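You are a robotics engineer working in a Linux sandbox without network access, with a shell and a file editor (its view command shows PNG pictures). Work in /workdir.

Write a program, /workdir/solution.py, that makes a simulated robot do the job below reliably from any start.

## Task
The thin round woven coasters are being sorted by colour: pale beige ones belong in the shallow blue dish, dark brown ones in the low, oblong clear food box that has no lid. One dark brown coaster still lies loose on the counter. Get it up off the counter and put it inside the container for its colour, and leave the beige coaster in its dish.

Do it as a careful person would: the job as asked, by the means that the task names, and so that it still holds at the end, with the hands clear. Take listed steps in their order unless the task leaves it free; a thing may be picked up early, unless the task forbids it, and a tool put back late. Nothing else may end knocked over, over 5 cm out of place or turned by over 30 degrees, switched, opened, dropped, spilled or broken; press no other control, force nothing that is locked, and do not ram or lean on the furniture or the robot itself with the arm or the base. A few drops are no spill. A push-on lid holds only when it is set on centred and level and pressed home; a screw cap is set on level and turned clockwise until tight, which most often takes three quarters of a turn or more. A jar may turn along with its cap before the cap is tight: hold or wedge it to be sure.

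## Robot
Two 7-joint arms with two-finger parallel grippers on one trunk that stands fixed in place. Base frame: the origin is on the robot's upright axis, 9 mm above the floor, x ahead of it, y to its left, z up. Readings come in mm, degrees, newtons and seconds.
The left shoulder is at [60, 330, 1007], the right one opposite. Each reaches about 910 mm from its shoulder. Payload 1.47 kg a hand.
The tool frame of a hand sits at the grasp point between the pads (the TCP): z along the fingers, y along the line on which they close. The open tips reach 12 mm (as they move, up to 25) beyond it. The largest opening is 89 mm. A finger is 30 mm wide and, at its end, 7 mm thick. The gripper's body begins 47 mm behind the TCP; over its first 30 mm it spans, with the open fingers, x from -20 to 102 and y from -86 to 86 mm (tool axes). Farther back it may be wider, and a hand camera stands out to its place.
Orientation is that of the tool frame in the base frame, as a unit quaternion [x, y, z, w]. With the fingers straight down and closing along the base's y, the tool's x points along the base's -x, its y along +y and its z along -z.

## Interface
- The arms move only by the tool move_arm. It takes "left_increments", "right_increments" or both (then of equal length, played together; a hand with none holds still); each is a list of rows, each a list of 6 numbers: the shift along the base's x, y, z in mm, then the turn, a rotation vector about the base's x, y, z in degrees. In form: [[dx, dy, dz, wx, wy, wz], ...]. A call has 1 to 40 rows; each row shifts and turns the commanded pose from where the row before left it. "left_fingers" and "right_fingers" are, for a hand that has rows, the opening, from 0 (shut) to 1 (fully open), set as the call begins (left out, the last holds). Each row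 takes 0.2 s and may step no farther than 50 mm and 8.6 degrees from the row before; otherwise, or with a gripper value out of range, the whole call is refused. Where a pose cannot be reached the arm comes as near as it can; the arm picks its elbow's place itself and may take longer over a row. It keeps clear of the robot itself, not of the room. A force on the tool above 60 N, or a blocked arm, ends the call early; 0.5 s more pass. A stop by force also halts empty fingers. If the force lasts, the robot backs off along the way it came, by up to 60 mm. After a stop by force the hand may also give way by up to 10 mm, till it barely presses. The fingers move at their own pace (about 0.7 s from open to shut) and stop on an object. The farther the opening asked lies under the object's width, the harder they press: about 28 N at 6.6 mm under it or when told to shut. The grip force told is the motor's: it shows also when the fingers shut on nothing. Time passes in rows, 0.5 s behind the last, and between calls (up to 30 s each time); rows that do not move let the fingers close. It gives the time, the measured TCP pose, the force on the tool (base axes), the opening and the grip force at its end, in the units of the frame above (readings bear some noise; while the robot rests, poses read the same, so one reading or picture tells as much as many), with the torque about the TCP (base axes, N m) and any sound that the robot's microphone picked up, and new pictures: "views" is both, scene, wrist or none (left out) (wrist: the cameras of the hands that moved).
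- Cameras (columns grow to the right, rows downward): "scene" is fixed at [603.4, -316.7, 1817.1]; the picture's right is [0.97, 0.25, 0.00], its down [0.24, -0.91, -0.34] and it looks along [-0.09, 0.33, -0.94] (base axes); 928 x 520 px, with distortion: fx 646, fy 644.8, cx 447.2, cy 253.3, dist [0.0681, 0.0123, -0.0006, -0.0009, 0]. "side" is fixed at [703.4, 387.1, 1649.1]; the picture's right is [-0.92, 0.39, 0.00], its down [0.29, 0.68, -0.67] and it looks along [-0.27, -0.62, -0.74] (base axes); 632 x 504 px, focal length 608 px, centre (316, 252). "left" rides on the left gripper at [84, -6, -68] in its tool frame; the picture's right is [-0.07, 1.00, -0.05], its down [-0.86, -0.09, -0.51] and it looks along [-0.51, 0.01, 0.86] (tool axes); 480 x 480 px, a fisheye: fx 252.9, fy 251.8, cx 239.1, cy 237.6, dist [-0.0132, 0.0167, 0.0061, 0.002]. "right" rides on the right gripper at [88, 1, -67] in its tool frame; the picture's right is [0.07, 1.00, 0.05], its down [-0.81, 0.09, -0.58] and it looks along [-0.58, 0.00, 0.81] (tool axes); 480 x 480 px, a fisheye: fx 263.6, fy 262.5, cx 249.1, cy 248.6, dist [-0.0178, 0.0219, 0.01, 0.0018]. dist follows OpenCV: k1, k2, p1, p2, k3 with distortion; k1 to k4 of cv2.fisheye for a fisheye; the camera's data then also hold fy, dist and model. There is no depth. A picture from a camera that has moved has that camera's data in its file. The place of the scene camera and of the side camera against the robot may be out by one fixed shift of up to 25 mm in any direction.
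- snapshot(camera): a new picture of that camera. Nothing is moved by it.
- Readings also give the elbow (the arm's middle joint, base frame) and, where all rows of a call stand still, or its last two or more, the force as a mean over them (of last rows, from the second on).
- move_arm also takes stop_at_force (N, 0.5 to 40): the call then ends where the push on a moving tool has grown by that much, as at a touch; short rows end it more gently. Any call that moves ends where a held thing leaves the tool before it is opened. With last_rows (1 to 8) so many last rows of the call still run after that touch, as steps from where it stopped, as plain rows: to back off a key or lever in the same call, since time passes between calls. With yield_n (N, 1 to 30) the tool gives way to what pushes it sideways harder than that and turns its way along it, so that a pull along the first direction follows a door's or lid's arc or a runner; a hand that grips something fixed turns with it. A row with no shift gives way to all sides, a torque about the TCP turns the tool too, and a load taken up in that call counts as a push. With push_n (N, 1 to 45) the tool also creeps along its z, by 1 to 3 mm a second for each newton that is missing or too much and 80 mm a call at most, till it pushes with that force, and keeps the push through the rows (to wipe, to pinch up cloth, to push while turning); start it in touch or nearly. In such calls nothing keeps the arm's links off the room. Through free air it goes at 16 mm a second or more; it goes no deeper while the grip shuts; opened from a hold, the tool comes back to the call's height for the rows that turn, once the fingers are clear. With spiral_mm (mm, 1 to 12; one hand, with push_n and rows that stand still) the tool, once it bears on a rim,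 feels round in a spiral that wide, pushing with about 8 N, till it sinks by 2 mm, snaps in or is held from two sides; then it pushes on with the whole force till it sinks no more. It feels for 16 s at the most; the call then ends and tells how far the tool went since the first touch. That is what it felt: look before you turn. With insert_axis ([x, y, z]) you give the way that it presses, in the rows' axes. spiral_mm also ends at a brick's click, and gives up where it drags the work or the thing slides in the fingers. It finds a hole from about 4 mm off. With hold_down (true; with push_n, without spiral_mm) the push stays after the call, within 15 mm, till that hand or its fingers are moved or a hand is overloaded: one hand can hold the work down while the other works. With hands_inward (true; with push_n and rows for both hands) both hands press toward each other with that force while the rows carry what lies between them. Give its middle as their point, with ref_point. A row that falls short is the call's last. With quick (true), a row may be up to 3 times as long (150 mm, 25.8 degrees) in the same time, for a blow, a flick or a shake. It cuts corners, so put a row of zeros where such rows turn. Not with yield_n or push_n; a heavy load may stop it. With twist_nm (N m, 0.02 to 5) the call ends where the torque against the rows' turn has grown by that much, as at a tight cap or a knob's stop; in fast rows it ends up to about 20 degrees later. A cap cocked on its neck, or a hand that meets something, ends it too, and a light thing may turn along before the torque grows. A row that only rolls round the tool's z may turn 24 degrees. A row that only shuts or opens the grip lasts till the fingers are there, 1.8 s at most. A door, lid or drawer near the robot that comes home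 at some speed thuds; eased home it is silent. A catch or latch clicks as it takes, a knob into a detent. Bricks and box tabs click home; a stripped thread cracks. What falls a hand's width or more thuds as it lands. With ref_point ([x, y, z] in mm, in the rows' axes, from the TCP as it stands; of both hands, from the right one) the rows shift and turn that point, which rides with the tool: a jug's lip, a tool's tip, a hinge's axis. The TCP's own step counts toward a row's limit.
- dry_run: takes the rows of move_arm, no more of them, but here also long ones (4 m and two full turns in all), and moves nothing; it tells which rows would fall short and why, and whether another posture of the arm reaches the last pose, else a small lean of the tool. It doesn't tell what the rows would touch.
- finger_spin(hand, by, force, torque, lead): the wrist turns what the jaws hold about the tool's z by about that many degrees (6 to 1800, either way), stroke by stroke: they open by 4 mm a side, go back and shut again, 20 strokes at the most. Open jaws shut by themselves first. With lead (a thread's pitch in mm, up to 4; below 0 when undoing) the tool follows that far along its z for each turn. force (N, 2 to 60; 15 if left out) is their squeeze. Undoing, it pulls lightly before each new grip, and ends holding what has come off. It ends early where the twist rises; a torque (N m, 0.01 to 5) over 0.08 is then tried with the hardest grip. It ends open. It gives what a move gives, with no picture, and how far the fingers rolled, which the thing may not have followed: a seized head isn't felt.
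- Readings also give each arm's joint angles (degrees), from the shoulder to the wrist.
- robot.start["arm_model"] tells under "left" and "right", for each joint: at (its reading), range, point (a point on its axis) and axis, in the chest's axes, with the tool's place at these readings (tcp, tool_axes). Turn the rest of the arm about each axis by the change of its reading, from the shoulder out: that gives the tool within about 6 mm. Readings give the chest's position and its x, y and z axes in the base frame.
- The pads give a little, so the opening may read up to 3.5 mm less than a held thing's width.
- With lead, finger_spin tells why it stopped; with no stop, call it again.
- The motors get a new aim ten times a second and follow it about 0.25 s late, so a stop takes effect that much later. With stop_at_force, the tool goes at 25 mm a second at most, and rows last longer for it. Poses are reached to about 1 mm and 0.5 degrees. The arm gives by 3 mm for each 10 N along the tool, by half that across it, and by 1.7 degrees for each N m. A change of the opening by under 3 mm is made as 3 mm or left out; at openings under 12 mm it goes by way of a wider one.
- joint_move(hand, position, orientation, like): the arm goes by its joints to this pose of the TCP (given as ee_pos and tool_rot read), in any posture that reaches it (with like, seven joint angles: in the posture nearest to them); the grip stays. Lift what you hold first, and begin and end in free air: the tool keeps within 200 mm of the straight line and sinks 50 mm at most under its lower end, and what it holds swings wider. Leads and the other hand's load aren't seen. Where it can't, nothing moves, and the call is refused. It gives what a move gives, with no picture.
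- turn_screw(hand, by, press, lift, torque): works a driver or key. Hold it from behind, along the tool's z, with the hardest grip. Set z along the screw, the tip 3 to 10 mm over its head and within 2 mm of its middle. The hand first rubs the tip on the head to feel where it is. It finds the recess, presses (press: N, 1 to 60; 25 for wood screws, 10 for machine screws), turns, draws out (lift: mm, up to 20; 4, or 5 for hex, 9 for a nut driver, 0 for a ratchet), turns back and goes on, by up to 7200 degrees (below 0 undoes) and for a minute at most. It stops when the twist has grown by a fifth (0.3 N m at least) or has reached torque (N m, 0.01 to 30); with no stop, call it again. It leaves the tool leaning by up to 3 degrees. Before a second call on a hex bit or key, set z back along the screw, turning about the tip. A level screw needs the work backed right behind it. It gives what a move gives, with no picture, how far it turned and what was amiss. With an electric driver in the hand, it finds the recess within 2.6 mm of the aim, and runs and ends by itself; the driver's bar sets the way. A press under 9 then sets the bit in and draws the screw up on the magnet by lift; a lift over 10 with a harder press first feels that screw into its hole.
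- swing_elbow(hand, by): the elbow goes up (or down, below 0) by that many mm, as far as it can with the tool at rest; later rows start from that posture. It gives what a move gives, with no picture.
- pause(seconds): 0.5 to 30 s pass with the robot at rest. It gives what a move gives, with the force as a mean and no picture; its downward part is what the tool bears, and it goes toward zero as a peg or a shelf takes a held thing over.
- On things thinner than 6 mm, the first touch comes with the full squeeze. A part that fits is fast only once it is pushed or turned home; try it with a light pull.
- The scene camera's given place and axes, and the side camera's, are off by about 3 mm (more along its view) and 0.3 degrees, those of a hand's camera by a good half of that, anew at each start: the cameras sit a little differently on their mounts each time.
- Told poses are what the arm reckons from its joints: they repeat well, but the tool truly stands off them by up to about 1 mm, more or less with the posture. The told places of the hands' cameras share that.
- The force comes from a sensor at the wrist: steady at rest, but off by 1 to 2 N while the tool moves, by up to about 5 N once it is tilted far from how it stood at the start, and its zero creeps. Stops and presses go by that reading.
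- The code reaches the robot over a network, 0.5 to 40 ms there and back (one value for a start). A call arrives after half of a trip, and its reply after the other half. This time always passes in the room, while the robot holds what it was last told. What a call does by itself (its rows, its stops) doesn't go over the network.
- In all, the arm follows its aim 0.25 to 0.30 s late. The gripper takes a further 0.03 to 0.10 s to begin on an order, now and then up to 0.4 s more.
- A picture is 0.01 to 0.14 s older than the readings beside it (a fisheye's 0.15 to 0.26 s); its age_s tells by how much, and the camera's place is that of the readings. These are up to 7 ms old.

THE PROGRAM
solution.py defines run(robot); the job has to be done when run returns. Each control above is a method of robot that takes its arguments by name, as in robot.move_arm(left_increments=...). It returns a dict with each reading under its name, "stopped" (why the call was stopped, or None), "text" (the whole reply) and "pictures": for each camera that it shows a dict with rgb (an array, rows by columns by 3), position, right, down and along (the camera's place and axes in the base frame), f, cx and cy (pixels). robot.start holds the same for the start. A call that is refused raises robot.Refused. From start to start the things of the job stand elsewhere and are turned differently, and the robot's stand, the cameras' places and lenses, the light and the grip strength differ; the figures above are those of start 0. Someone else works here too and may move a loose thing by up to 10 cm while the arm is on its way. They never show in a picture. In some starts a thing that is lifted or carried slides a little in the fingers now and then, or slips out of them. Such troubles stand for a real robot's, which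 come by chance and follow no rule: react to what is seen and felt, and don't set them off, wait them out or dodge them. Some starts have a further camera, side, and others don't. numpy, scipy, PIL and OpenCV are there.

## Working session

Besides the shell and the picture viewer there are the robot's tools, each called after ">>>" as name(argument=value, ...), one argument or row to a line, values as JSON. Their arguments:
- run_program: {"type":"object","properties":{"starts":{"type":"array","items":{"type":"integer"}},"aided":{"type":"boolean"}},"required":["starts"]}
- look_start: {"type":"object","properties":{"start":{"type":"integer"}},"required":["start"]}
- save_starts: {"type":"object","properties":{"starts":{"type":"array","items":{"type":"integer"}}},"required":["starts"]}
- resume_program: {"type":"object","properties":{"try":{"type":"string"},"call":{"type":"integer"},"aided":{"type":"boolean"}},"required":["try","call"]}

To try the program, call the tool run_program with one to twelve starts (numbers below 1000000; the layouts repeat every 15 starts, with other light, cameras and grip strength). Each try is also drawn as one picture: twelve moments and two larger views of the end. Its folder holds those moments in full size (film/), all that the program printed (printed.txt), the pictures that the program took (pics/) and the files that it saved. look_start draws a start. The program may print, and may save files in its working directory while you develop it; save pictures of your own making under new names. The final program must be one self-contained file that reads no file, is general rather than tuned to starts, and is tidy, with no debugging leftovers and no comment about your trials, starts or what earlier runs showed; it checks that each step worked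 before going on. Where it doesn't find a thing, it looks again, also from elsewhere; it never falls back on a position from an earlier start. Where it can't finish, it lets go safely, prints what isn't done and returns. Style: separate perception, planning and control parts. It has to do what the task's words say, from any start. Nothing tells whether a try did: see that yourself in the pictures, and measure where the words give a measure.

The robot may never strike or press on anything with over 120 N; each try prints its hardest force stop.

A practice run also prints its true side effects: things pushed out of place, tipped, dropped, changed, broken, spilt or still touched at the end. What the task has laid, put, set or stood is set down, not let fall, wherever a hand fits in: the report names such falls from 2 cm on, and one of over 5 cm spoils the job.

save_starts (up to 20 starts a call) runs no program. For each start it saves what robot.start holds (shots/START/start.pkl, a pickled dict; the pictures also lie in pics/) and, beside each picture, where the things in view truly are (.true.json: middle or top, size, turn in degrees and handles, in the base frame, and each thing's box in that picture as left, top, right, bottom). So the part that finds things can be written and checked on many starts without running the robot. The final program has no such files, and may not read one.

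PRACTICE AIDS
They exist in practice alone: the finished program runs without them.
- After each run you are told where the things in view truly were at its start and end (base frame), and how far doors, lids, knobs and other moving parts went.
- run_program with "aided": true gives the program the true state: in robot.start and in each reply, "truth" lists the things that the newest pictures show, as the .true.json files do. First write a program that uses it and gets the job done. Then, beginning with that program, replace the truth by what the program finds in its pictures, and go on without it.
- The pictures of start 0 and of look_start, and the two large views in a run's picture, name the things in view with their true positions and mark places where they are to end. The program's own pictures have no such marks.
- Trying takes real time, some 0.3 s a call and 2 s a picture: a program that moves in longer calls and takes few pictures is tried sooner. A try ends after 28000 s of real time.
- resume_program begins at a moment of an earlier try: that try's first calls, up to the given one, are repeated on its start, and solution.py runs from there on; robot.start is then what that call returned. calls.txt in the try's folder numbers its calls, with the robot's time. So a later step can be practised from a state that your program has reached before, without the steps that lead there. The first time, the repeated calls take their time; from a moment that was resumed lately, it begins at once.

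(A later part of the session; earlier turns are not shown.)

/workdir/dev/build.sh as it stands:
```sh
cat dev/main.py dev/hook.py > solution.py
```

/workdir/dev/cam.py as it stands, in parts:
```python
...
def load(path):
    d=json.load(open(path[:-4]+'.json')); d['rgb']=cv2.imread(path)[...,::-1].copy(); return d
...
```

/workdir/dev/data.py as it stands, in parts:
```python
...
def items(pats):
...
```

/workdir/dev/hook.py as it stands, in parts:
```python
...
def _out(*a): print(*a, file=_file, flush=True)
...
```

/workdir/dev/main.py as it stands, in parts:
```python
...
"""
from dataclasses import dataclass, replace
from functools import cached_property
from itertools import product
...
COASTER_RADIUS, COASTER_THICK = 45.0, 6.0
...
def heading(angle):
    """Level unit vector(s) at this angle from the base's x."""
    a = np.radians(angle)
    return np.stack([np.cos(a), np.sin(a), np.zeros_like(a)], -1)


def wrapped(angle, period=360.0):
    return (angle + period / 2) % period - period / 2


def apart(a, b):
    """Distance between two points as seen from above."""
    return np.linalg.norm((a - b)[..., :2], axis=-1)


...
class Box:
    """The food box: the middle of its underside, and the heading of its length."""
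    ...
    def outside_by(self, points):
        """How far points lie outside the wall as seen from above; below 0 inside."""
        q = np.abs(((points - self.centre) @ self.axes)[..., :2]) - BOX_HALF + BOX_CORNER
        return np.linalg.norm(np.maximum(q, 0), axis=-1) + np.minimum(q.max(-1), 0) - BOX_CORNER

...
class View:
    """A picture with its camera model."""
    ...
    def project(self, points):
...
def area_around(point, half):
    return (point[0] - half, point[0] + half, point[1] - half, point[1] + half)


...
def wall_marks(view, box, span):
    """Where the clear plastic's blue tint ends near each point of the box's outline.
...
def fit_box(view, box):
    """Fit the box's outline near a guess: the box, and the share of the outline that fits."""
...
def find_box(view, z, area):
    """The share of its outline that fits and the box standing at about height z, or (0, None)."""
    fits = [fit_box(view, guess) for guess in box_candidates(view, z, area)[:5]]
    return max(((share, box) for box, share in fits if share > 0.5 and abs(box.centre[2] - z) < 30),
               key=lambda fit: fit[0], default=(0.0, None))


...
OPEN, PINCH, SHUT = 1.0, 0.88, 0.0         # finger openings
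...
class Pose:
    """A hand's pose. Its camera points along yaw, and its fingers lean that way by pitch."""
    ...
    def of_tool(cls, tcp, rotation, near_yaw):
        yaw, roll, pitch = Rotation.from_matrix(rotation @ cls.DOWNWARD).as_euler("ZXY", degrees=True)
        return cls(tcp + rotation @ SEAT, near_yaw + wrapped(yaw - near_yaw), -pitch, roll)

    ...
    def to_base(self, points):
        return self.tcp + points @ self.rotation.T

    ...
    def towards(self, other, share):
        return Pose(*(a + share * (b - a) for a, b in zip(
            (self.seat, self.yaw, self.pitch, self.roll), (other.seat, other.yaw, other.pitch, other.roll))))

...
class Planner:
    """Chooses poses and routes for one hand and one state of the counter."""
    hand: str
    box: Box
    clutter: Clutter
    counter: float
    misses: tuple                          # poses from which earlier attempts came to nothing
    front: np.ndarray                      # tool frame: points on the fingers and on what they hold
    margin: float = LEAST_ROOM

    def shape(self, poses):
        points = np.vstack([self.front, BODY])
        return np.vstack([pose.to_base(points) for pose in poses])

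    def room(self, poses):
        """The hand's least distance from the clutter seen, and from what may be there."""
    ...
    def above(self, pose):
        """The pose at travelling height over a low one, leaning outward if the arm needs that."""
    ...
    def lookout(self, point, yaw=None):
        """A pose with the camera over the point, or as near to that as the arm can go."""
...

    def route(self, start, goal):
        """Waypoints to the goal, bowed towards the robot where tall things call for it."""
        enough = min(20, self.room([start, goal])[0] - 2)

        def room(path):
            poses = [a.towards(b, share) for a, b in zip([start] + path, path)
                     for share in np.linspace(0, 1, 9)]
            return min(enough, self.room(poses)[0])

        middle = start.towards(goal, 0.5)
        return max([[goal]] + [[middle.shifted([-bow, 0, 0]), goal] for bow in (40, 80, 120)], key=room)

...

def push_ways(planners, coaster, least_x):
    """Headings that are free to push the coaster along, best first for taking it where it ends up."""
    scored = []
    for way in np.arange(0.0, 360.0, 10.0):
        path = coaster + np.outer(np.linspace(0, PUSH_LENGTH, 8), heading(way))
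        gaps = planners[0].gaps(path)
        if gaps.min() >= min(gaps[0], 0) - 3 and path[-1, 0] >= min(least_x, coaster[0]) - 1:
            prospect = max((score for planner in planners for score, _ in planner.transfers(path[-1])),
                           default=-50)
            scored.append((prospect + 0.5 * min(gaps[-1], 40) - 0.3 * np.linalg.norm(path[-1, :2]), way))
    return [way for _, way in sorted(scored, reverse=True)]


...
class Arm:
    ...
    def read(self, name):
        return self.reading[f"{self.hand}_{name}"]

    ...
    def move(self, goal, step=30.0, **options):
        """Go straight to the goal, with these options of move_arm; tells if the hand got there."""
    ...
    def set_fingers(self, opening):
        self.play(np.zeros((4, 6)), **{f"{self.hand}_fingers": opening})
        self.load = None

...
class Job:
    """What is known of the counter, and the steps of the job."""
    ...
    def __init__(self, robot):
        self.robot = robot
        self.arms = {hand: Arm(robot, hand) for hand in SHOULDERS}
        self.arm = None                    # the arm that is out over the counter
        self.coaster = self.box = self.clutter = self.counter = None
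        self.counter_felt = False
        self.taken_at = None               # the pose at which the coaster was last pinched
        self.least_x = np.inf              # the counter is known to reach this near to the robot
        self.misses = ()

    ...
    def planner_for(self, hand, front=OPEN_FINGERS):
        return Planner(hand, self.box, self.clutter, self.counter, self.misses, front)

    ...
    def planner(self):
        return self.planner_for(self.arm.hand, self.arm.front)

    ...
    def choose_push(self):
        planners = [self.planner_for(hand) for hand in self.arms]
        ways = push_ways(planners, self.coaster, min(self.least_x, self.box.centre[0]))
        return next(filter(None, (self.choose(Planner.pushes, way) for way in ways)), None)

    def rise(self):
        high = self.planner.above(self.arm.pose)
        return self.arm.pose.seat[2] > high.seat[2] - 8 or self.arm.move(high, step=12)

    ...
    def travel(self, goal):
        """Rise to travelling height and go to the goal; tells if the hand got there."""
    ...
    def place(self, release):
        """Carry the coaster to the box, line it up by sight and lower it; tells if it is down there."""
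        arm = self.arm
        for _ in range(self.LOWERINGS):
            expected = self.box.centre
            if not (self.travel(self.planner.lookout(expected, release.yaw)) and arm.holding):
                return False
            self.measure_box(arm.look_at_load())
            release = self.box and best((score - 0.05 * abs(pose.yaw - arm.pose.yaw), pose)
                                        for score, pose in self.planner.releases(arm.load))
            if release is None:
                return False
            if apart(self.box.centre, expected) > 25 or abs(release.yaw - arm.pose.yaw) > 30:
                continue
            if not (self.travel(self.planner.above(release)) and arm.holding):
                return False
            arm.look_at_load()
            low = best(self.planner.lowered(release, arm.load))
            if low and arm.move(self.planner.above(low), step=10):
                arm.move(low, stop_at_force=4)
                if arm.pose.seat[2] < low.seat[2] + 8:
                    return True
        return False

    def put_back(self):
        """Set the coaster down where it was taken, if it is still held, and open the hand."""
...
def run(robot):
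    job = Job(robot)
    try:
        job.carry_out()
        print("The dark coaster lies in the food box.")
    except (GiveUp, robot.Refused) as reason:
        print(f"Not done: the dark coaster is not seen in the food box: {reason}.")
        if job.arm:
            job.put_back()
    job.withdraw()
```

View /workdir/dev/v.png

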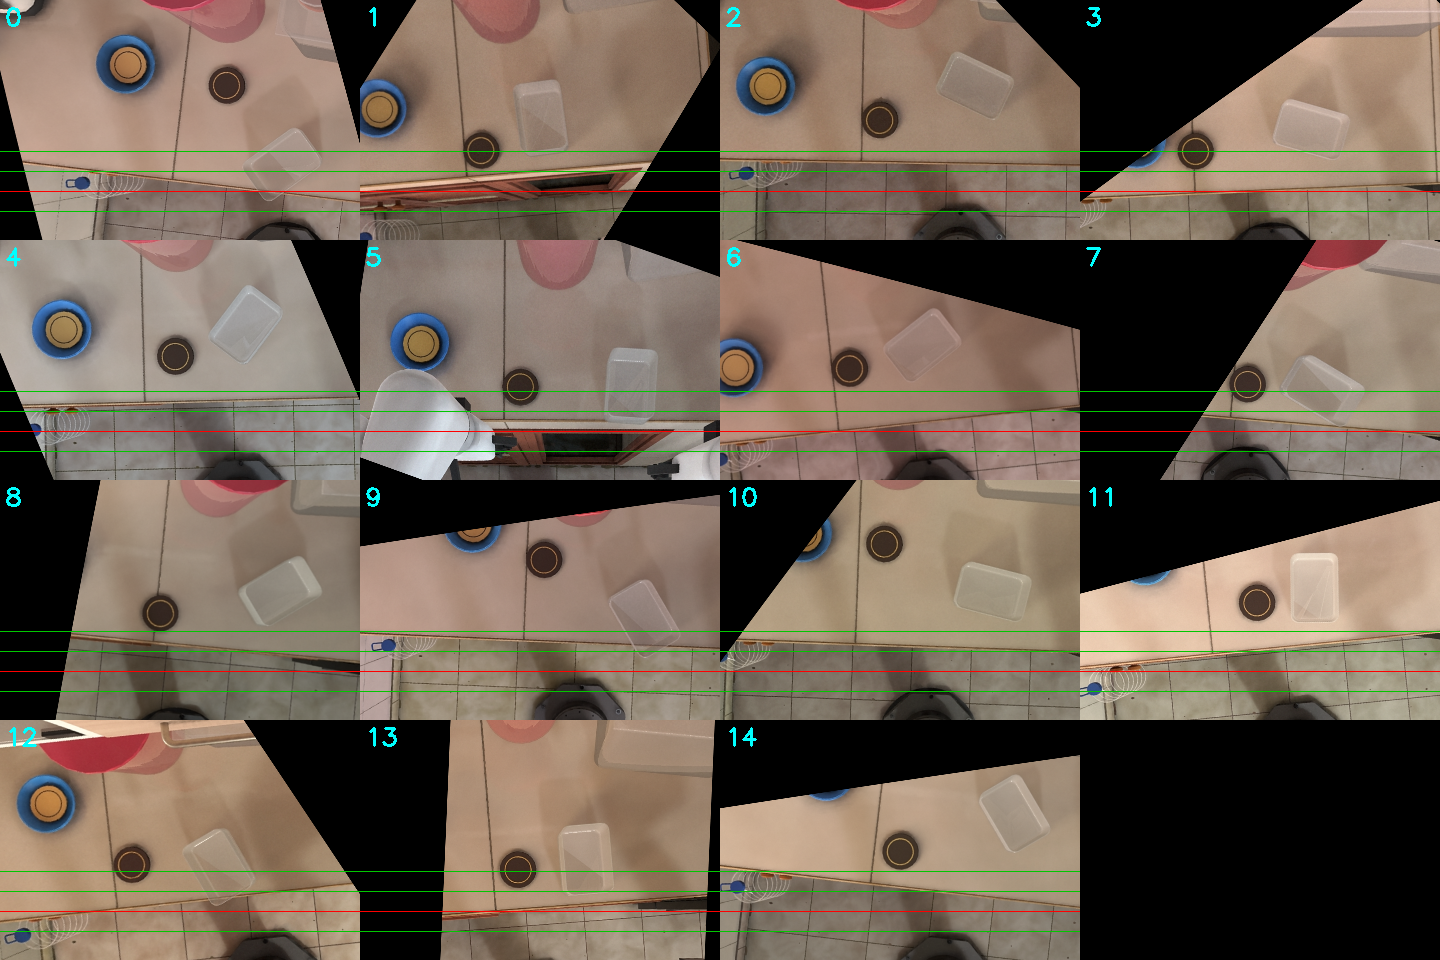

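```bash
cd /workdir && cp dev/main.py dev/main_v3.py && python3 - <<'E'
p='dev/main.py'; s=open(p).read()
def rep(a,b):
    global s
    assert s.count(a)==1,(a,s.count(a)); s=s.replace(a,b)
rep('''from dataclasses import dataclass, replace
''','''from contextlib import suppress
from dataclasses import dataclass, replace
''')
rep('''    counter: float
    misses: tuple ''','''    counter: float
    least_x: float                         # the counter is known to reach this near to the robot
    misses: tuple ''')
rep('''    def route(self, start, goal):
''','''    def loaded_lookout(self, yaw):
        """A lookout over the box, moved along its length to keep the held coaster over the counter."""
        along = heading(wrapped(self.box.yaw, 180))
        overhang = self.least_x - COASTER_RADIUS / 2 - self.lookout(self.box.centre, yaw).seat[0]
        return self.lookout(self.box.centre + np.clip(overhang / max(along[0], 0.1), 0, 65) * along, yaw)

    def route(self, start, goal):
''')
rep('''def push_ways(planners, coaster, least_x):''','''def push_ways(planners, coaster):''')
rep('''    scored = []
    for way in np.arange(0.0, 360.0, 10.0):''','''    scored, least_x = [], planners[0].least_x
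    for way in np.arange(0.0, 360.0, 10.0):''')
rep('''path[-1, 0] >= min(least_x, coaster[0]) - 1:''','''path[-1, 0] >= least_x - 1:''')
rep('''        self.least_x = np.inf              # the counter is known to reach this near to the robot
''','''        self.least_x = np.inf              # the nearest to the robot that the coaster has lain
''')
rep('''        return Planner(hand, self.box, self.clutter, self.counter, self.misses, front)''',
'''        least_x = min(self.least_x, self.box.centre[0])
        return Planner(hand, self.box, self.clutter, self.counter, least_x, self.misses, front)''')
rep('''        planners = [self.planner_for(hand) for hand in self.arms]
        ways = push_ways(planners, self.coaster, min(self.least_x, self.box.centre[0]))
''','''        ways = push_ways([self.planner_for(hand) for hand in self.arms], self.coaster)
''')
rep('''self.travel(self.planner.lookout(expected, release.yaw))''','''self.travel(self.planner.loaded_lookout(release.yaw))''')
rep('''        if job.arm:
            job.put_back()
''','''        if job.arm:
            with suppress(GiveUp, robot.Refused):
                job.put_back()
''')
open(p,'w').write(s)
E
grep -n "self.box" dev/main.py | sed -n 1,80p
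```

```text
549:        along = heading(wrapped(self.box.yaw, 180))
550:        overhang = self.least_x - COASTER_RADIUS / 2 - self.lookout(self.box.centre, yaw).seat[0]
551:        return self.lookout(self.box.centre + np.clip(overhang / max(along[0], 0.1), 0, 65) * along, yaw)
584:            room = 0 if merit is None else self.box.distance(self.shape(stroke)).min()
601:        pose = replace(pose, seat=self.box.centre)
603:        local = (pose.to_base(load.front) - self.box.centre) @ self.box.axes
606:            fall = pose.to_base(load.face)[2] + lift - self.box.centre[2] - BOX_FLOOR - COASTER_THICK
608:            shift = self.box.axes @ np.r_[-(inside.min(0) + inside.max(0)) / 2, lift]
609:            play = self.box.distance(everything + shift, hollow=True).min()
615:        facing = bearing(self.hand, self.box.centre)
617:            twist = wrapped(self.box.yaw + side - facing)
618:            pose = Pose(self.box.centre, facing + twist, pitch, -np.sign(twist) * roll)
652:        return np.min([self.box.outside_by(places), self.clutter.distance("tall", places),
793:        self.coaster = self.box = self.clutter = self.counter = None
802:        least_x = min(self.least_x, self.box.centre[0])
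803:        return Planner(hand, self.box, self.clutter, self.counter, least_x, self.misses, front)
871:        self.box = agreed_box(sightings)
872:        if self.box is None:
874:        self.clutter = Clutter(views[:3], self.box, self.coaster)
875:        places = np.array([self.box.centre, self.box.centre if self.coaster is None else self.coaster])
878:        if self.box is None:
882:        if in_scene and apart(in_scene.centre, self.box.centre) < 45:
883:            scene.origin += self.box.centre - in_scene.centre
884:        self.clutter = Clutter(views[:3], self.box, None if self.coaster is None else places[1])
897:        _, box = find_box(view, self.counter, area_around(self.box.centre, 130))
900:        self.box = box and replace(box, centre=np.r_[box.centre[:2], self.counter])
938:            expected = self.box.centre
942:            release = self.box and best((score - 0.05 * abs(pose.yaw - arm.pose.yaw), pose)
946:            if apart(self.box.centre, expected) > 25 or abs(release.yaw - arm.pose.yaw) > 30:
977:            near = self.box.centre
1003:        if (self.coaster is None or self.box is None) and not any(map(self.survey, (0.0, 20.0, -20.0))):
1005:        return self.box.holds(self.coaster)
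```

```bash
cd /workdir && python3 - <<'E'
p='dev/main.py'; s=open(p).read()
def rep(a,b):
    global s
    assert s.count(a)==1,(a,s.count(a)); s=s.replace(a,b)
rep('''        self.least_x = np.inf              # the nearest to the robot that the coaster has lain
''','''        self.least_x = np.inf              # the nearest to the robot that coaster or box have lain
''')
rep('''        least_x = min(self.least_x, self.box.centre[0])
        return Planner(hand, self.box, self.clutter, self.counter, least_x, self.misses, front)''',
'''        return Planner(hand, self.box, self.clutter, self.counter, self.least_x, self.misses, front)''')
rep('''        _, box = find_box(view, self.counter, area_around(self.box.centre, 130))
        if box and not self.counter_felt:
            self.counter = box.centre[2]
        self.box = box and replace(box, centre=np.r_[box.centre[:2], self.counter])
''','''        _, self.box = find_box(view, self.counter, area_around(self.box.centre, 130))
        if self.box is None:
            return
        if not self.counter_felt:
            self.counter = self.box.centre[2]
        self.box = replace(self.box, centre=np.r_[self.box.centre[:2], self.counter])
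        self.least_x = min(self.least_x, self.box.centre[0])
''')
open(p,'w').write(s)
E
cat > dev/force_drop.py <<'E'

# ---- development: let the coaster fall over the box's rim once, to practise the recovery
_place = Job.place
_drop = [1]
def _place2(s, release):
    if not _drop: return _place(s, release)
    _drop.pop()
    arm = s.arm
    s.rise()
    rng = np.random.default_rng(int(abs(s.coaster[0]) * 1000))
    off = rng.uniform(-8, 38)
    a = arm.pose; b = s.planner.above(release)
    share = min(np.linspace(0, 1, 200), key=lambda t: abs(s.box.outside_by(a.towards(b, t).to_base(arm.load.face)) - off))
    arm.move(a.towards(b, share), 20)
    _out("       DROP at", off)
    for _ in range(4):
        arm.set_fingers(OPEN); arm.set_fingers(PINCH)
        if not arm.holding: break
    return False
Job.place = _place2
E
cat dev/main.py dev/hook.py dev/force_drop.py > solution.py; grep -n "Planner(\|push_ways" dev/t1[5-8].py
```

```text
dev/t15.py:25:    PL=[M.Planner(h,box,cl,box.centre[2],(),M.OPEN_FINGERS) for h in M.SHOULDERS]
dev/t15.py:33:            pl=next(filter(None,(choose(M.Planner.pushes,q,w) for w in M.push_ways(PL,q,min(c[0],box.centre[0])))),None)
dev/t17.py:4:P=M.Planner('left',M.SHUT_FINGERS,box,cl,box.centre[2],())
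```

>>> run_program(
  starts=[0,1,2,3,4,5,6,7,8,9,10,12],
  aided=true,
)

```text
start 0: the program ran to its end; ended at 104 s after 57 calls; force stops 0; side effects: none; picture: runs/027_start0/film.png
truly, at the start (base frame, mm): woven coaster middle [762.0, -27.0, 914.0], turned -79.0 degrees; foodbox top [571.0, -172.0, 915.0], turned 126.0 degrees; food box middle [571.0, -172.0, 944.0], turned 126.0 degrees
truly, at the end (base frame, mm): woven coaster middle [570.0, -172.0, 918.0], turned -100.0 degrees; foodbox top [571.0, -172.0, 915.0], turned 126.0 degrees; food box middle [571.0, -172.0, 944.0], turned 126.0 degrees
truly, parts that move: igniter button slides from 0 (shut) to 4 (open) mm: -0 at the start, -0 to -0 on the way, -0 at the end
The dark coaster lies in the food box.

start 1: the program ran to its end; ended at 106 s after 60 calls; force stops 0; side effects: coaster tipped; picture: runs/027_start1/film.png
truly, at the start (base frame, mm): woven coaster middle [600.0, 250.0, 932.0], turned 128.0 degrees; foodbox top [668.0, 96.0, 933.0], turned -173.0 degrees; food box middle [668.0, 96.0, 961.0], turned -173.0 degrees
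truly, at the end (base frame, mm): woven coaster middle [650.0, 137.0, 976.0], turned 42.0 degrees; foodbox top [668.0, 96.0, 933.0], turned -173.0 degrees; back left burner knob middle [544.0, -475.0, 837.0], turned to 0.0 degrees (shut 0.0, open 180.0); woven coaster middle [699.0, 495.0, 942.0], turned -85.0 degrees; shallow dish middle [699.0, 495.0, 944.0], turned -85.0 degrees; front left burner knob middle [551.0, -556.0, 837.0], turned to 0.0 degrees (shut 0.0, open 180.0); food box middle [668.0, 96.0, 961.0], turned -173.0 degrees
truly, parts that move: back left burner knob turns from 0 (shut) to 180 (open) degrees: 0 at the start, 0 to 0 on the way, 0 at the end; front left burner knob turns from 0 (shut) to 180 (open) degrees: 0 at the start, 0 to 0 on the way, 0 at the end
Not done: the dark coaster is not seen in the food box: one of the two can't be found.

start 2: the program ran to its end; ended at 90 s after 48 calls; force stops 0; side effects: none; picture: runs/027_start2/film.png
truly, at the start (base frame, mm): woven coaster middle [682.0, 147.0, 928.0], turned 30.0 degrees; foodbox top [762.0, -87.0, 929.0], turned -116.0 degrees
truly, at the end (base frame, mm): woven coaster middle [764.0, -79.0, 932.0], turned -14.0 degrees; foodbox top [762.0, -87.0, 929.0], turned -116.0 degrees
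The dark coaster lies in the food box.

start 3: the program ran to its end; ended at 126 s after 69 calls; force stops 0; side effects: coaster tipped; woven coaster was let fall 3 cm into its place; picture: runs/027_start3/film.png
truly, at the start (base frame, mm): woven coaster middle [597.0, 258.0, 918.0], turned -171.0 degrees; foodbox top [648.0, -18.0, 919.0], turned -106.0 degrees
truly, at the end (base frame, mm): woven coaster middle [660.0, 71.0, 959.0], turned 179.0 degrees; foodbox top [648.0, -18.0, 919.0], turned -106.0 degrees; woven coaster middle [627.0, 397.0, 928.0], turned -88.0 degrees; shallow dish middle [627.0, 397.0, 930.0], turned -88.0 degrees; food box middle [648.0, -18.0, 947.0], turned -106.0 degrees; back left burner knob middle [471.0, -502.0, 823.0], turned to 0.0 degrees (shut 0.0, open 180.0)
truly, parts that move: back left burner knob turns from 0 (shut) to 180 (open) degrees: 0 at the start, 0 to 0 on the way, 0 at the end; blender pulse button slides from 0 (shut) to 4 (open) mm: -0 at the start, -0 to -0 on the way, -0 at the end; front left burner knob turns from 0 (shut) to 180 (open) degrees: 0 at the start, 0 to 0 on the way, 0 at the end
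Not done: the dark coaster is not seen in the food box: one of the two can't be found.

start 4: the program ran to its end; ended at 95 s after 47 calls; force stops 0; side effects: none; picture: runs/027_start4/film.png
truly, at the start (base frame, mm): woven coaster middle [680.0, 101.0, 932.0], turned 69.0 degrees; foodbox top [750.0, -74.0, 933.0], turned -37.0 degrees
truly, at the end (base frame, mm): woven coaster middle [722.0, 6.0, 997.0], turned 97.0 degrees; foodbox top [750.0, -74.0, 933.0], turned -37.0 degrees; woven coaster middle [744.0, 366.0, 942.0], turned -89.0 degrees; shallow dish middle [744.0, 366.0, 944.0], turned -89.0 degrees
Not done: the dark coaster is not seen in the food box: it lies on top of something, where the fingers can't take it.

start 5: the program ran to its end; ended at 129 s after 69 calls; force stops 0; side effects: coaster tipped; picture: runs/027_start5/film.png
truly, at the start (base frame, mm): woven coaster middle [607.0, 144.0, 925.0], turned -92.0 degrees; foodbox top [596.0, -119.0, 926.0], turned -4.0 degrees; food box middle [596.0, -119.0, 955.0], turned -4.0 degrees; woven coaster middle [708.0, 385.0, 936.0], turned -90.0 degrees; shallow dish middle [708.0, 385.0, 937.0], turned -90.0 degrees
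truly, at the end (base frame, mm): 
truly, parts that move: igniter button slides from 0 (shut) to 4 (open) mm: -0 at the start, -0 to -0 on the way, -0 at the end
The dark coaster lies in the food box.

start 6: the program ran to its end; ended at 94 s after 48 calls; force stops 0; side effects: coaster tipped; picture: runs/027_start6/film.png
truly, at the start (base frame, mm): woven coaster middle [653.0, 214.0, 924.0], turned -168.0 degrees; foodbox top [706.0, 35.0, 925.0], turned -52.0 degrees; food box middle [706.0, 35.0, 953.0], turned -52.0 degrees
truly, at the end (base frame, mm): 
truly, parts that move: back left burner knob turns from 0 (shut) to 180 (open) degrees: 0 at the start, 0 to 0 on the way, 0 at the end
The dark coaster lies in the food box.

start 7: the program ran to its end; ended at 122 s after 69 calls; force stops 0; side effects: coaster tipped; woven coaster was let fall 4 cm into its place; picture: runs/027_start7/film.png
truly, at the start (base frame, mm): woven coaster middle [623.0, 135.0, 921.0], turned 84.0 degrees; foodbox top [612.0, -32.0, 922.0], turned 59.0 degrees; food box middle [612.0, -32.0, 951.0], turned 59.0 degrees
truly, at the end (base frame, mm): woven coaster middle [655.0, 48.0, 961.0], turned 53.0 degrees; foodbox top [612.0, -33.0, 922.0], turned 59.0 degrees; food box middle [612.0, -33.0, 951.0], turned 59.0 degrees
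truly, parts that move: back left burner knob turns from 0 (shut) to 180 (open) degrees: 0 at the start, 0 to 0 on the way, 0 at the end; front left burner knob turns from 0 (shut) to 180 (open) degrees: 0 at the start, 0 to 0 on the way, 0 at the end; igniter button slides from 0 (shut) to 4 (open) mm: -0 at the start, -0 to -0 on the way, -0 at the end
Not done: the dark coaster is not seen in the food box: one of the two can't be found.

start 8: the program ran to its end; ended at 93 s after 48 calls; force stops 0; side effects: coaster tipped; picture: runs/027_start8/film.png
truly, at the start (base frame, mm): woven coaster middle [642.0, 152.0, 919.0], turned -29.0 degrees; foodbox top [693.0, -129.0, 920.0], turned -59.0 degrees; clothes brush middle [370.0, 962.0, 981.0], turned -14.0 degrees; food box middle [693.0, -129.0, 948.0], turned -59.0 degrees
truly, at the end (base frame, mm): woven coaster middle [694.0, -129.0, 923.0], turned 42.0 degrees; foodbox top [693.0, -129.0, 920.0], turned -59.0 degrees; food box middle [693.0, -129.0, 948.0], turned -59.0 degrees
The dark coaster lies in the food box.

start 9: the program ran to its end; ended at 141 s after 69 calls; force stops 0; side effects: none; picture: runs/027_start9/film.png
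truly, at the start (base frame, mm): woven coaster middle [779.0, 96.0, 932.0], turned -124.0 degrees; foodbox top [641.0, -143.0, 933.0], turned -150.0 degrees; food box middle [641.0, -143.0, 962.0], turned -150.0 degrees
truly, at the end (base frame, mm): woven coaster middle [638.0, -149.0, 936.0], turned -138.0 degrees; foodbox top [639.0, -149.0, 933.0], turned -150.0 degrees; food box middle [639.0, -149.0, 962.0], turned -150.0 degrees
truly, parts that move: blender pulse button slides from 0 (shut) to 4 (open) mm: -0 at the start, -0 to -0 on the way, -0 at the end; blender high button slides from 0 (shut) to 4 (open) mm: -0 at the start, -0 to -0 on the way, -0 at the end; blender medium button slides from 0 (shut) to 4 (open) mm: -0 at the start, -0 to -0 on the way, -0 at the end; blender low button slides from 0 (shut) to 4 (open) mm: -0 at the start, -0 to -0 on the way, -0 at the end; blender rotor turns from 0 (shut) to 360 (open) degrees: -0 at the start, -0 to -0 on the way, -0 at the end
The dark coaster lies in the food box.

start 10: the program ran to its end; ended at 105 s after 60 calls; force stops 0; side effects: coaster tipped; woven coaster was let fall 4 cm into its place; picture: runs/027_start10/film.png
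truly, at the start (base frame, mm): woven coaster middle [811.0, 138.0, 922.0], turned -75.0 degrees; foodbox top [692.0, -116.0, 923.0], turned 76.0 degrees; food box middle [692.0, -116.0, 951.0], turned 76.0 degrees
truly, at the end (base frame, mm): woven coaster middle [732.0, -32.0, 961.0], turned -62.0 degrees; foodbox top [692.0, -117.0, 923.0], turned 76.0 degrees; food box middle [692.0, -117.0, 951.0], turned 76.0 degrees
truly, parts that move: igniter button slides from 0 (shut) to 4 (open) mm: -0 at the start, -0 to -0 on the way, -0 at the end; back left burner knob turns from 0 (shut) to 180 (open) degrees: 0 at the start, 0 to 0 on the way, 0 at the end; front left burner knob turns from 0 (shut) to 180 (open) degrees: 0 at the start, 0 to 0 on the way, 0 at the end
Not done: the dark coaster is not seen in the food box: one of the two can't be found.

start 12: the program ran to its end; ended at 107 s after 57 calls; force stops 0; side effects: none; picture: runs/027_start12/film.png
truly, at the start (base frame, mm): woven coaster middle [625.0, 212.0, 932.0], turned -180.0 degrees; foodbox top [624.0, -13.0, 933.0], turned -150.0 degrees; food box middle [624.0, -13.0, 961.0], turned -150.0 degrees
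truly, at the end (base frame, mm): woven coaster middle [625.0, -14.0, 936.0], turned 120.0 degrees; foodbox top [624.0, -13.0, 933.0], turned -150.0 degrees; back left burner knob middle [541.0, -511.0, 837.0], turned to 0.0 degrees (shut 0.0, open 180.0)
truly, parts that move: back left burner knob turns from 0 (shut) to 180 (open) degrees: 0 at the start, 0 to 0 on the way, 0 at the end; blender pulse button slides from 0 (shut) to 4 (open) mm: -0 at the start, -0 to -0 on the way, -0 at the end; blender high button slides from 0 (shut) to 4 (open) mm: -0 at the start, -0 to -0 on the way, -0 at the end
The dark coaster lies in the food box.
```

```bash
cd /workdir && python3 dev/sum.py 027; for d in runs/027_*; do echo $d $(grep -A14 DROP $d/trace.txt | grep -E "DROP|true coaster" | head -3); done
```

```text
027_start0 L0 r survey pick! put_back pick STOP: the held thing left the tool; the comma put_back pick place free  coaster[762.0, -27.0]->[684.0, 12.0] end[-1.  0.  3.] | 
027_start1 L1 l survey pick put_back survey! survey! survey! put_back  end[-18.  41.  43.] |  the food box: one of the two can't be found.
027_start2 L2 r survey pick STOP: the held thing left the tool; the comma put_back pick place free  end[2. 8. 3.] | 
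027_start3 L3 lr survey pick! put_back pick put_back survey! survey! survey! put_back  coaster[597.0, 258.0]->[689.0, 269.0] end[12. 89. 40.] |  the food box: one of the two can't be found.
027_start4 L4 r survey pick! put_back push pick put_back put_back  coaster[680.0, 101.0]->[751.0, 116.0] coaster[751.0, 116.0]->[717.0, 116.0] end[-28.  80.  64.] | f something, where the fingers can't take it.
027_start5 L5 lr survey pick put_back pick! put_back pick place free survey  coaster[607.0, 144.0]->[681.0, 55.0] end[-1. -1. 91.] | 
027_start6 L6 l survey pick put_back pick place free  coaster[653.0, 214.0]->[624.0, 181.0] end[ 4. -7. 90.] | 
027_start7 L7 lr survey pick! put_back pick put_back survey! survey! survey! put_back  coaster[623.0, 135.0]->[690.0, 95.0] BOX[ 0. -1.] end[43. 81. 39.] |  the food box: one of the two can't be found.
027_start8 L8 r survey pick put_back pick place free  end[1. 0. 3.] | 
027_start9 L9 lr survey pick! put_back push pick put_back pick place free  coaster[779.0, 96.0]->[839.0, 150.0] coaster[839.0, 150.0]->[773.0, 129.0] coaster[773.0, 129.0]->[707.0, -16.0] BOX[-2. -6.] end[-1.  0.  3.] | 
027_start10 L10 lr survey pick put_back survey! survey! survey! put_back  BOX[ 0. -1.] end[40. 85. 38.] |  the food box: one of the two can't be found.
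027_start12 L12 l survey pick! put_back pick STOP: the held thing left the tool; the comma put_back pick place free  coaster[625.0, 212.0]->[619.0, 309.0] coaster[619.0, 309.0]->[591.0, 149.0] end[ 1. -1.  3.] | 
runs/027_start0 DROP at 17.495146693761477 true coaster [674.0, 10.0, 914.0] tilt 0 true coaster [811.0, 209.0, 925.0] tilt 0
runs/027_start1 DROP at -6.358990501268121 true coaster [650.0, 137.0, 976.0] tilt 70 true coaster [650.0, 137.0, 976.0] tilt 70
runs/027_start10 DROP at 22.342636201294077 true coaster [732.0, -32.0, 961.0] tilt 68 true coaster [732.0, -32.0, 961.0] tilt 68
runs/027_start12 DROP at 16.66723552664768 true coaster [591.0, 149.0, 932.0] tilt 0 true coaster [591.0, 149.0, 932.0] tilt 0
runs/027_start2 DROP at 23.774068247916126 true coaster [680.0, 148.0, 928.0] tilt 0 true coaster [680.0, 148.0, 928.0] tilt 0
runs/027_start3 DROP at 8.4515288337771 true coaster [660.0, 71.0, 959.0] tilt 74 true coaster [660.0, 71.0, 959.0] tilt 74
runs/027_start4 DROP at 0.035720537004444 true coaster [722.0, 6.0, 997.0] tilt 0
runs/027_start5 DROP at 18.756425686057995
runs/027_start6 DROP at 14.152631891056508 true coaster [624.0, 181.0, 924.0] tilt 180 true coaster [624.0, 181.0, 924.0] tilt 180
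runs/027_start7 DROP at 24.237051661954467 true coaster [655.0, 48.0, 961.0] tilt 69 true coaster [655.0, 48.0, 961.0] tilt 69
runs/027_start8 DROP at 22.42776031023574
runs/027_start9 DROP at 36.539540280505065 true coaster [707.0, -16.0, 932.0] tilt 0 true coaster [866.0, 268.0, 943.0] tilt 0
```

```bash
cd /workdir && cat > dev/t20.py <<'E'
import sys,pickle,glob; sys.path.insert(0,'/workdir/dev')
import main as M, numpy as np, cv2
from scipy.spatial.transform import Rotation
np.set_printoptions(precision=1,suppress=True)
def held(pats):
    for d in sorted(x for a in pats for x in glob.glob(f'/workdir/runs/{a}_start*')):
        try: log=pickle.load(open(d+'/log.pkl','rb'))
        except Exception: continue
        for r in log:
            t=r.get('truth') or []
            if isinstance(t,dict): t=t.get('things',[])
            b=[x for x in t if x['name']=='foodbox']; c=[x for x in t if x['name']=='woven coaster' and x['centre'][2]>980]
            for cam,p in r['pictures'].items():
                if cam in('left','right') and r[cam+'_finger_force']>6 and b and c:
                    pose=M.Pose.of_tool(np.array(r[cam+'_ee_pos']),Rotation.from_quat(r[cam+'_tool_rot']).as_matrix(),0)
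                    box=M.Box(np.array(b[0]['top'])-[0,0,4],b[0]['yaw'])
                    yield d.split('/')[-1],p,pose,box,np.array(c[0]['centre'])
if __name__=='__main__':
    rng=np.random.default_rng(0); last={}; tiles=[]
    for run,p,pose,box,c in held(sys.argv[1:]):
        v=M.View(p)
        over=M.apart(pose.seat,box.centre)<30
        sh,fb=M.find_box(v,box.centre[2],M.area_around(box.centre,130))
        e=lambda b:np.r_[((b.centre-box.centre)@box.axes),M.wrapped(b.yaw-box.yaw,180)] if b else None
        if not over: last[run]=e(fb); continue
        out=[]
        for k in range(4):
            g=M.Box(box.centre+np.r_[rng.normal(0,2.5,2),0],box.yaw+rng.normal(0,.7))
            out.append(M.fit_box(v,g))
        E=np.array([e(b) for b,_ in out])
        print(run,f'p{pose.pitch:.0f} r{pose.roll:.0f} find {sh:.2f}',e(fb),'seeded',np.round([s for _,s in out],2).tolist(),E.mean(0),'spread',np.ptp(E,axis=0),'lookout',last.get(run))
        im=np.asarray(p['rgb'])[...,::-1].copy()
        marks,seen=M.wall_marks(v,out[0][0],3.0)
        for q,s in zip(v.project(marks).reshape(-1,2),seen.ravel()): cv2.circle(im,(int(q[0]),int(q[1])),1,(0,200,0) if s else (0,0,255),-1)
        cv2.putText(im,f'{run} {out[0][1]:.2f}',(5,25),0,0.8,(255,255,0),2); tiles.append((out[0][1],cv2.resize(im,(400,400))))
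    tiles=[t for _,t in sorted(tiles,key=lambda t:t[0])][:12]
    cv2.imwrite('/workdir/dev/v.png',np.vstack([np.hstack(tiles[i:i+4]) for i in range(0,12,4)]))
E
OMP_NUM_THREADS=1 python3 dev/t20.py 011 012 014 025 026 027
```

```text
011_start0 p10 r0 find 0.00 None seeded [0.39, 0.39, 0.39, 0.39] [ 1.5 -1.   0.4 -0.6] spread [0. 0. 0. 0.] lookout None
011_start12 p10 r-0 find 0.00 None seeded [0.46, 0.46, 0.46, 0.46] [-1.  -1.8 -2.8  0.3] spread [0. 0. 0. 0.] lookout None
011_start13 p10 r0 find 0.55 [25.1 24.8 -2.6 89.7] seeded [0.4, 0.4, 0.41, 0.4] [ 2.1  0.4 -5.8 -0. ] spread [0.1 0.  0.1 0. ] lookout None
011_start14 p12 r6 find 0.00 None seeded [0.47, 0.47, 0.47, 0.47] [-1.6 -2.   1.6  0.4] spread [0. 0. 0. 0.] lookout None
011_start15 p10 r-0 find 0.00 None seeded [0.41, 0.41, 0.41, 0.41] [-0.1  0.8 -2.6 -0.4] spread [0. 0. 0. 0.] lookout None
011_start2 p29 r5 find 0.00 None seeded [0.46, 0.46, 0.46, 0.46] [-0.7  0.4  2.3  0.2] spread [0. 0. 0. 0.] lookout None
011_start4 p25 r-0 find 0.00 None seeded [0.45, 0.45, 0.45, 0.45] [-0.2 -2.9  0.9 -0.2] spread [0. 0. 0. 0.] lookout None
011_start5 p10 r0 find 0.52 [-2.3 -0.9 -1.7  0.3] seeded [0.52, 0.52, 0.52, 0.52] [-2.4 -0.9 -1.7  0.3] spread [0. 0. 0. 0.] lookout None
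011_start6 p14 r-12 find 0.55 [ 0.1 -0.8 -0.4 -0.3] seeded [0.54, 0.55, 0.55, 0.55] [ 0.1 -0.8 -0.4 -0.3] spread [0. 0. 0. 0.] lookout None
011_start7 p10 r0 find 0.00 None seeded [0.47, 0.47, 0.47, 0.47] [ 0.3  0.2 -2.5 -0.3] spread [0. 0. 0. 0.] lookout None
011_start8 p10 r-0 find 0.00 None seeded [0.49, 0.49, 0.49, 0.49] [-3.2 -0.4  0.8  0.1] spread [0. 0. 0. 0.] lookout None
011_start9 p27 r1 find 0.00 None seeded [0.38, 0.38, 0.38, 0.38] [ 1.1  0.1 -0.4  0.5] spread [0. 0. 0. 0.] lookout None
012_start16 p10 r0 find 0.00 None seeded [0.47, 0.47, 0.42, 0.42] [-3.4 -3.3 -3.8  0.7] spread [2.9 1.  4.5 0. ] lookout None
012_start17 p29 r4 find 0.00 None seeded [0.43, 0.43, 0.43, 0.43] [ 2.2 -1.7  2.3  0.4] spread [0. 0. 0. 0.] lookout None
012_start18 p10 r-0 find 0.00 None seeded [0.46, 0.46, 0.46, 0.46] [1.6 1.3 3.3 0.3] spread [0. 0. 0. 0.] lookout None
012_start20 p10 r0 find 0.00 None seeded [0.4, 0.4, 0.39, 0.4] [-0.2 -2.2 -3.1  0.7] spread [0. 0. 0. 0.] lookout None
012_start21 p15 r-12 find 0.59 [-0.5 -1.4 -1.9 -0.4] seeded [0.59, 0.59, 0.59, 0.59] [-0.5 -1.4 -1.9 -0.4] spread [0. 0. 0. 0.] lookout None
012_start23 p10 r-0 find 0.00 None seeded [0.48, 0.48, 0.48, 0.48] [1.9 0.3 1.  0. ] spread [0. 0. 0. 0.] lookout None
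012_start24 p28 r1 find 0.00 None seeded [0.36, 0.35, 0.36, 0.36] [-1.3 -0.3 -0.2  0.4] spread [4.2 0.2 8.  0.1] lookout None
012_start26 p38 r9 find 0.00 None seeded [0.5, 0.5, 0.5, 0.5] [1.4 6.1 3.4 0.4] spread [0. 0. 0. 0.] lookout None
012_start44 p12 r6 find 0.00 None seeded [0.46, 0.46, 0.46, 0.46] [-2.  -0.1 -2.2  0.5] spread [0. 0. 0. 0.] lookout None
014_start19 p30 r0 find 0.51 [ 0.2 -0.9 -2.8 -0.2] seeded [0.51, 0.51, 0.51, 0.51] [ 0.2 -0.9 -2.8 -0.2] spread [0. 0. 0. 0.] lookout [ 0.1 -1.5 -2.6 -0. ]
014_start22 p5 r0 find 0.00 None seeded [0.45, 0.45, 0.45, 0.45] [ 1.2 -1.3 -2.2  0.2] spread [0. 0. 0. 0.] lookout [ 1.4 -2.4 -1.1  0.4]
014_start25 p31 r-3 find 0.00 None seeded [0.47, 0.47, 0.47, 0.47] [-1.9  0.6 -5.  -0.4] spread [0. 0. 0. 0.] lookout [-1.3  2.  -4.9 -0.5]
014_start26 p33 r9 find 0.00 None seeded [0.51, 0.51, 0.51, 0.51] [1.2 6.2 3.3 0.5] spread [0. 0. 0. 0.] lookout [1.1 6.6 2.4 0.4]
025_start28 p5 r-0 find 0.00 None seeded [0.41, 0.36, 0.41, 0.41] [ 0.3  3.5 -1.4 -0.3] spread [7.  2.3 9.4 0.1] lookout [ 0.1  1.7 -3.2 -0.5]
025_start29 p17 r6 find 0.00 None seeded [0.47, 0.47, 0.47, 0.47] [-1.   0.9 -1.   0.1] spread [0. 0. 0. 0.] lookout [-1.4  1.2 -1.2  0.2]
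025_start31 p-0 r-0 find 0.00 None seeded [0.46, 0.46, 0.45, 0.45] [-1.9  1.7 -1.8  0.4] spread [0.1 0.  0.1 0. ] lookout [-1.4 -0.5 -0.1  0.6]
025_start34 p23 r-9 find 0.55 [-0.8  2.   0.4 -0.3] seeded [0.55, 0.55, 0.55, 0.55] [-0.8  2.   0.4 -0.3] spread [0. 0. 0. 0.] lookout [-0.6  2.5 -0.1 -0.1]
025_start39 p23 r1 find 0.00 None seeded [0.46, 0.45, 0.45, 0.46] [0.  0.8 4.7 0.3] spread [0.3 0.  0.6 0. ] lookout [-1.   0.8  3.   0.3]
025_start40 p31 r-2 find 0.00 None seeded [0.5, 0.5, 0.5, 0.5] [ 0.4 -1.1  1.4 -0.2] spread [0. 0. 0. 0.] lookout [ 0.7 -1.2  0.9 -0.2]
026_start31 p5 r0 find 0.00 None seeded [0.47, 0.44, 0.47, 0.44] [-1.4 -1.9 -4.   0.5] spread [4.8 1.8 6.4 0. ] lookout [ 0.1  0.8 -1.9  0.4]
026_start36 p19 r-8 find 0.54 [-0.2  1.1 -3.8 -0.2] seeded [0.54, 0.54, 0.54, 0.54] [-0.2  1.1 -3.8 -0.2] spread [0. 0. 0. 0.] lookout [-0.8  0.4 -3.7 -0.2]
026_start37 p5 r0 find 0.00 None seeded [0.45, 0.45, 0.45, 0.45] [-0.1  0.8 -1.   0.1] spread [0. 0. 0. 0.] lookout [ 0.2 -0.5 -0.8  0.4]
026_start41 p33 r10 find 0.56 [0.5 3.4 0.4 0.4] seeded [0.56, 0.56, 0.56, 0.56] [0.5 3.4 0.4 0.4] spread [0. 0. 0. 0.] lookout [ 0.3  3.2 -0.7  0.3]
026_start43 p10 r-0 find 0.00 None seeded [0.42, 0.42, 0.42, 0.42] [-1.3 -0.6 -0.7 -0.3] spread [0. 0. 0. 0.] lookout [-2.6 -1.9  1.1 -0.1]
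026_start45 p20 r0 find 0.00 None seeded [0.4, 0.44, 0.44, 0.44] [ 0.6 -1.2 -1.4 -0.5] spread [4.1 0.3 8.1 0. ] lookout [-0.5 -1.4 -3.1 -0.5]
026_start46 p1 r3 find 0.00 None seeded [0.54, 0.54, 0.54, 0.39] [-2.8 -0.7 -7.4  0.3] spread [4.1 1.2 5.1 0.2] lookout [-0.6  2.8 -4.5  0.4]
026_start48 p10 r0 find 0.00 None seeded [0.5, 0.5, 0.5, 0.5] [1.9 1.2 0.8 0.2] spread [0. 0. 0. 0.] lookout [1.8 1.  1.1 0.2]
026_start50 p16 r2 find 0.00 None seeded [0.41, 0.41, 0.41, 0.41] [-0.6 -2.   0.8  0.4] spread [0. 0. 0. 0.] lookout [-1.1 -2.4  1.3  0.3]
026_start51 p18 r-10 find 0.51 [ 1.3  0.3  0.1 -0.1] seeded [0.51, 0.51, 0.51, 0.51] [ 1.3  0.3  0.1 -0.1] spread [0. 0. 0. 0.] lookout [ 1.6 -0.3 -0.5 -0.4]
026_start52 p5 r0 find 0.00 None seeded [0.43, 0.43, 0.43, 0.43] [ 2.2 -2.   1.   0.2] spread [0. 0. 0. 0.] lookout [ 2.2 -2.7  1.4  0.4]
026_start54 p27 r1 find 0.00 None seeded [0.32, 0.33, 0.33, 0.32] [-0.8  2.1  0.4  0.5] spread [0.6 0.1 1.1 0. ] lookout None
027_start0 p10 r-0 find 0.00 None seeded [0.35, 0.35, 0.35, 0.36] [ 1.4 -0.6 -0.3 -0.7] spread [2.6 1.  4.2 0. ] lookout [ 1.8 -1.6  2.5 -0.4]
027_start12 p10 r0 find 0.00 None seeded [0.42, 0.4, 0.39, 0.42] [ 0.  -1.5 -1.3  0.2] spread [2.6 1.  4.4 0.2] lookout [-0.7 -0.5 -2.1  0.2]
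027_start2 p24 r8 find 0.57 [-0.6  0.4  2.1  0.1] seeded [0.57, 0.57, 0.57, 0.57] [-0.6  0.4  2.1  0.1] spread [0. 0. 0. 0.] lookout [-0.9  0.9  1.9  0.1]
027_start5 p15 r-0 find 0.00 None seeded [0.4, 0.4, 0.4, 0.4] [-1.3 -1.2 -2.5  0.5] spread [0. 0. 0. 0.] lookout [-1.2  0.3 -2.4 -0.4]
027_start6 p18 r-9 find 0.52 [ 0.2 -0.5 -0.  -0.2] seeded [0.52, 0.52, 0.52, 0.52] [ 0.2 -0.5 -0.  -0.2] spread [0. 0. 0. 0.] lookout [ 0.6 -1.1 -0.1 -0.4]
027_start8 p10 r-0 find 0.00 None seeded [0.49, 0.49, 0.49, 0.49] [-3.1 -0.4  0.7  0.1] spread [0. 0. 0. 0.] lookout [-3.6  0.1  0.7  0.2]
027_start9 p10 r-0 find 0.00 None seeded [0.32, 0.32, 0.32, 0.29] [-0.2  0.   2.3  0.7] spread [0.1 0.1 0.2 0.2] lookout [ 0.1 -2.   2.7  0.6]
```

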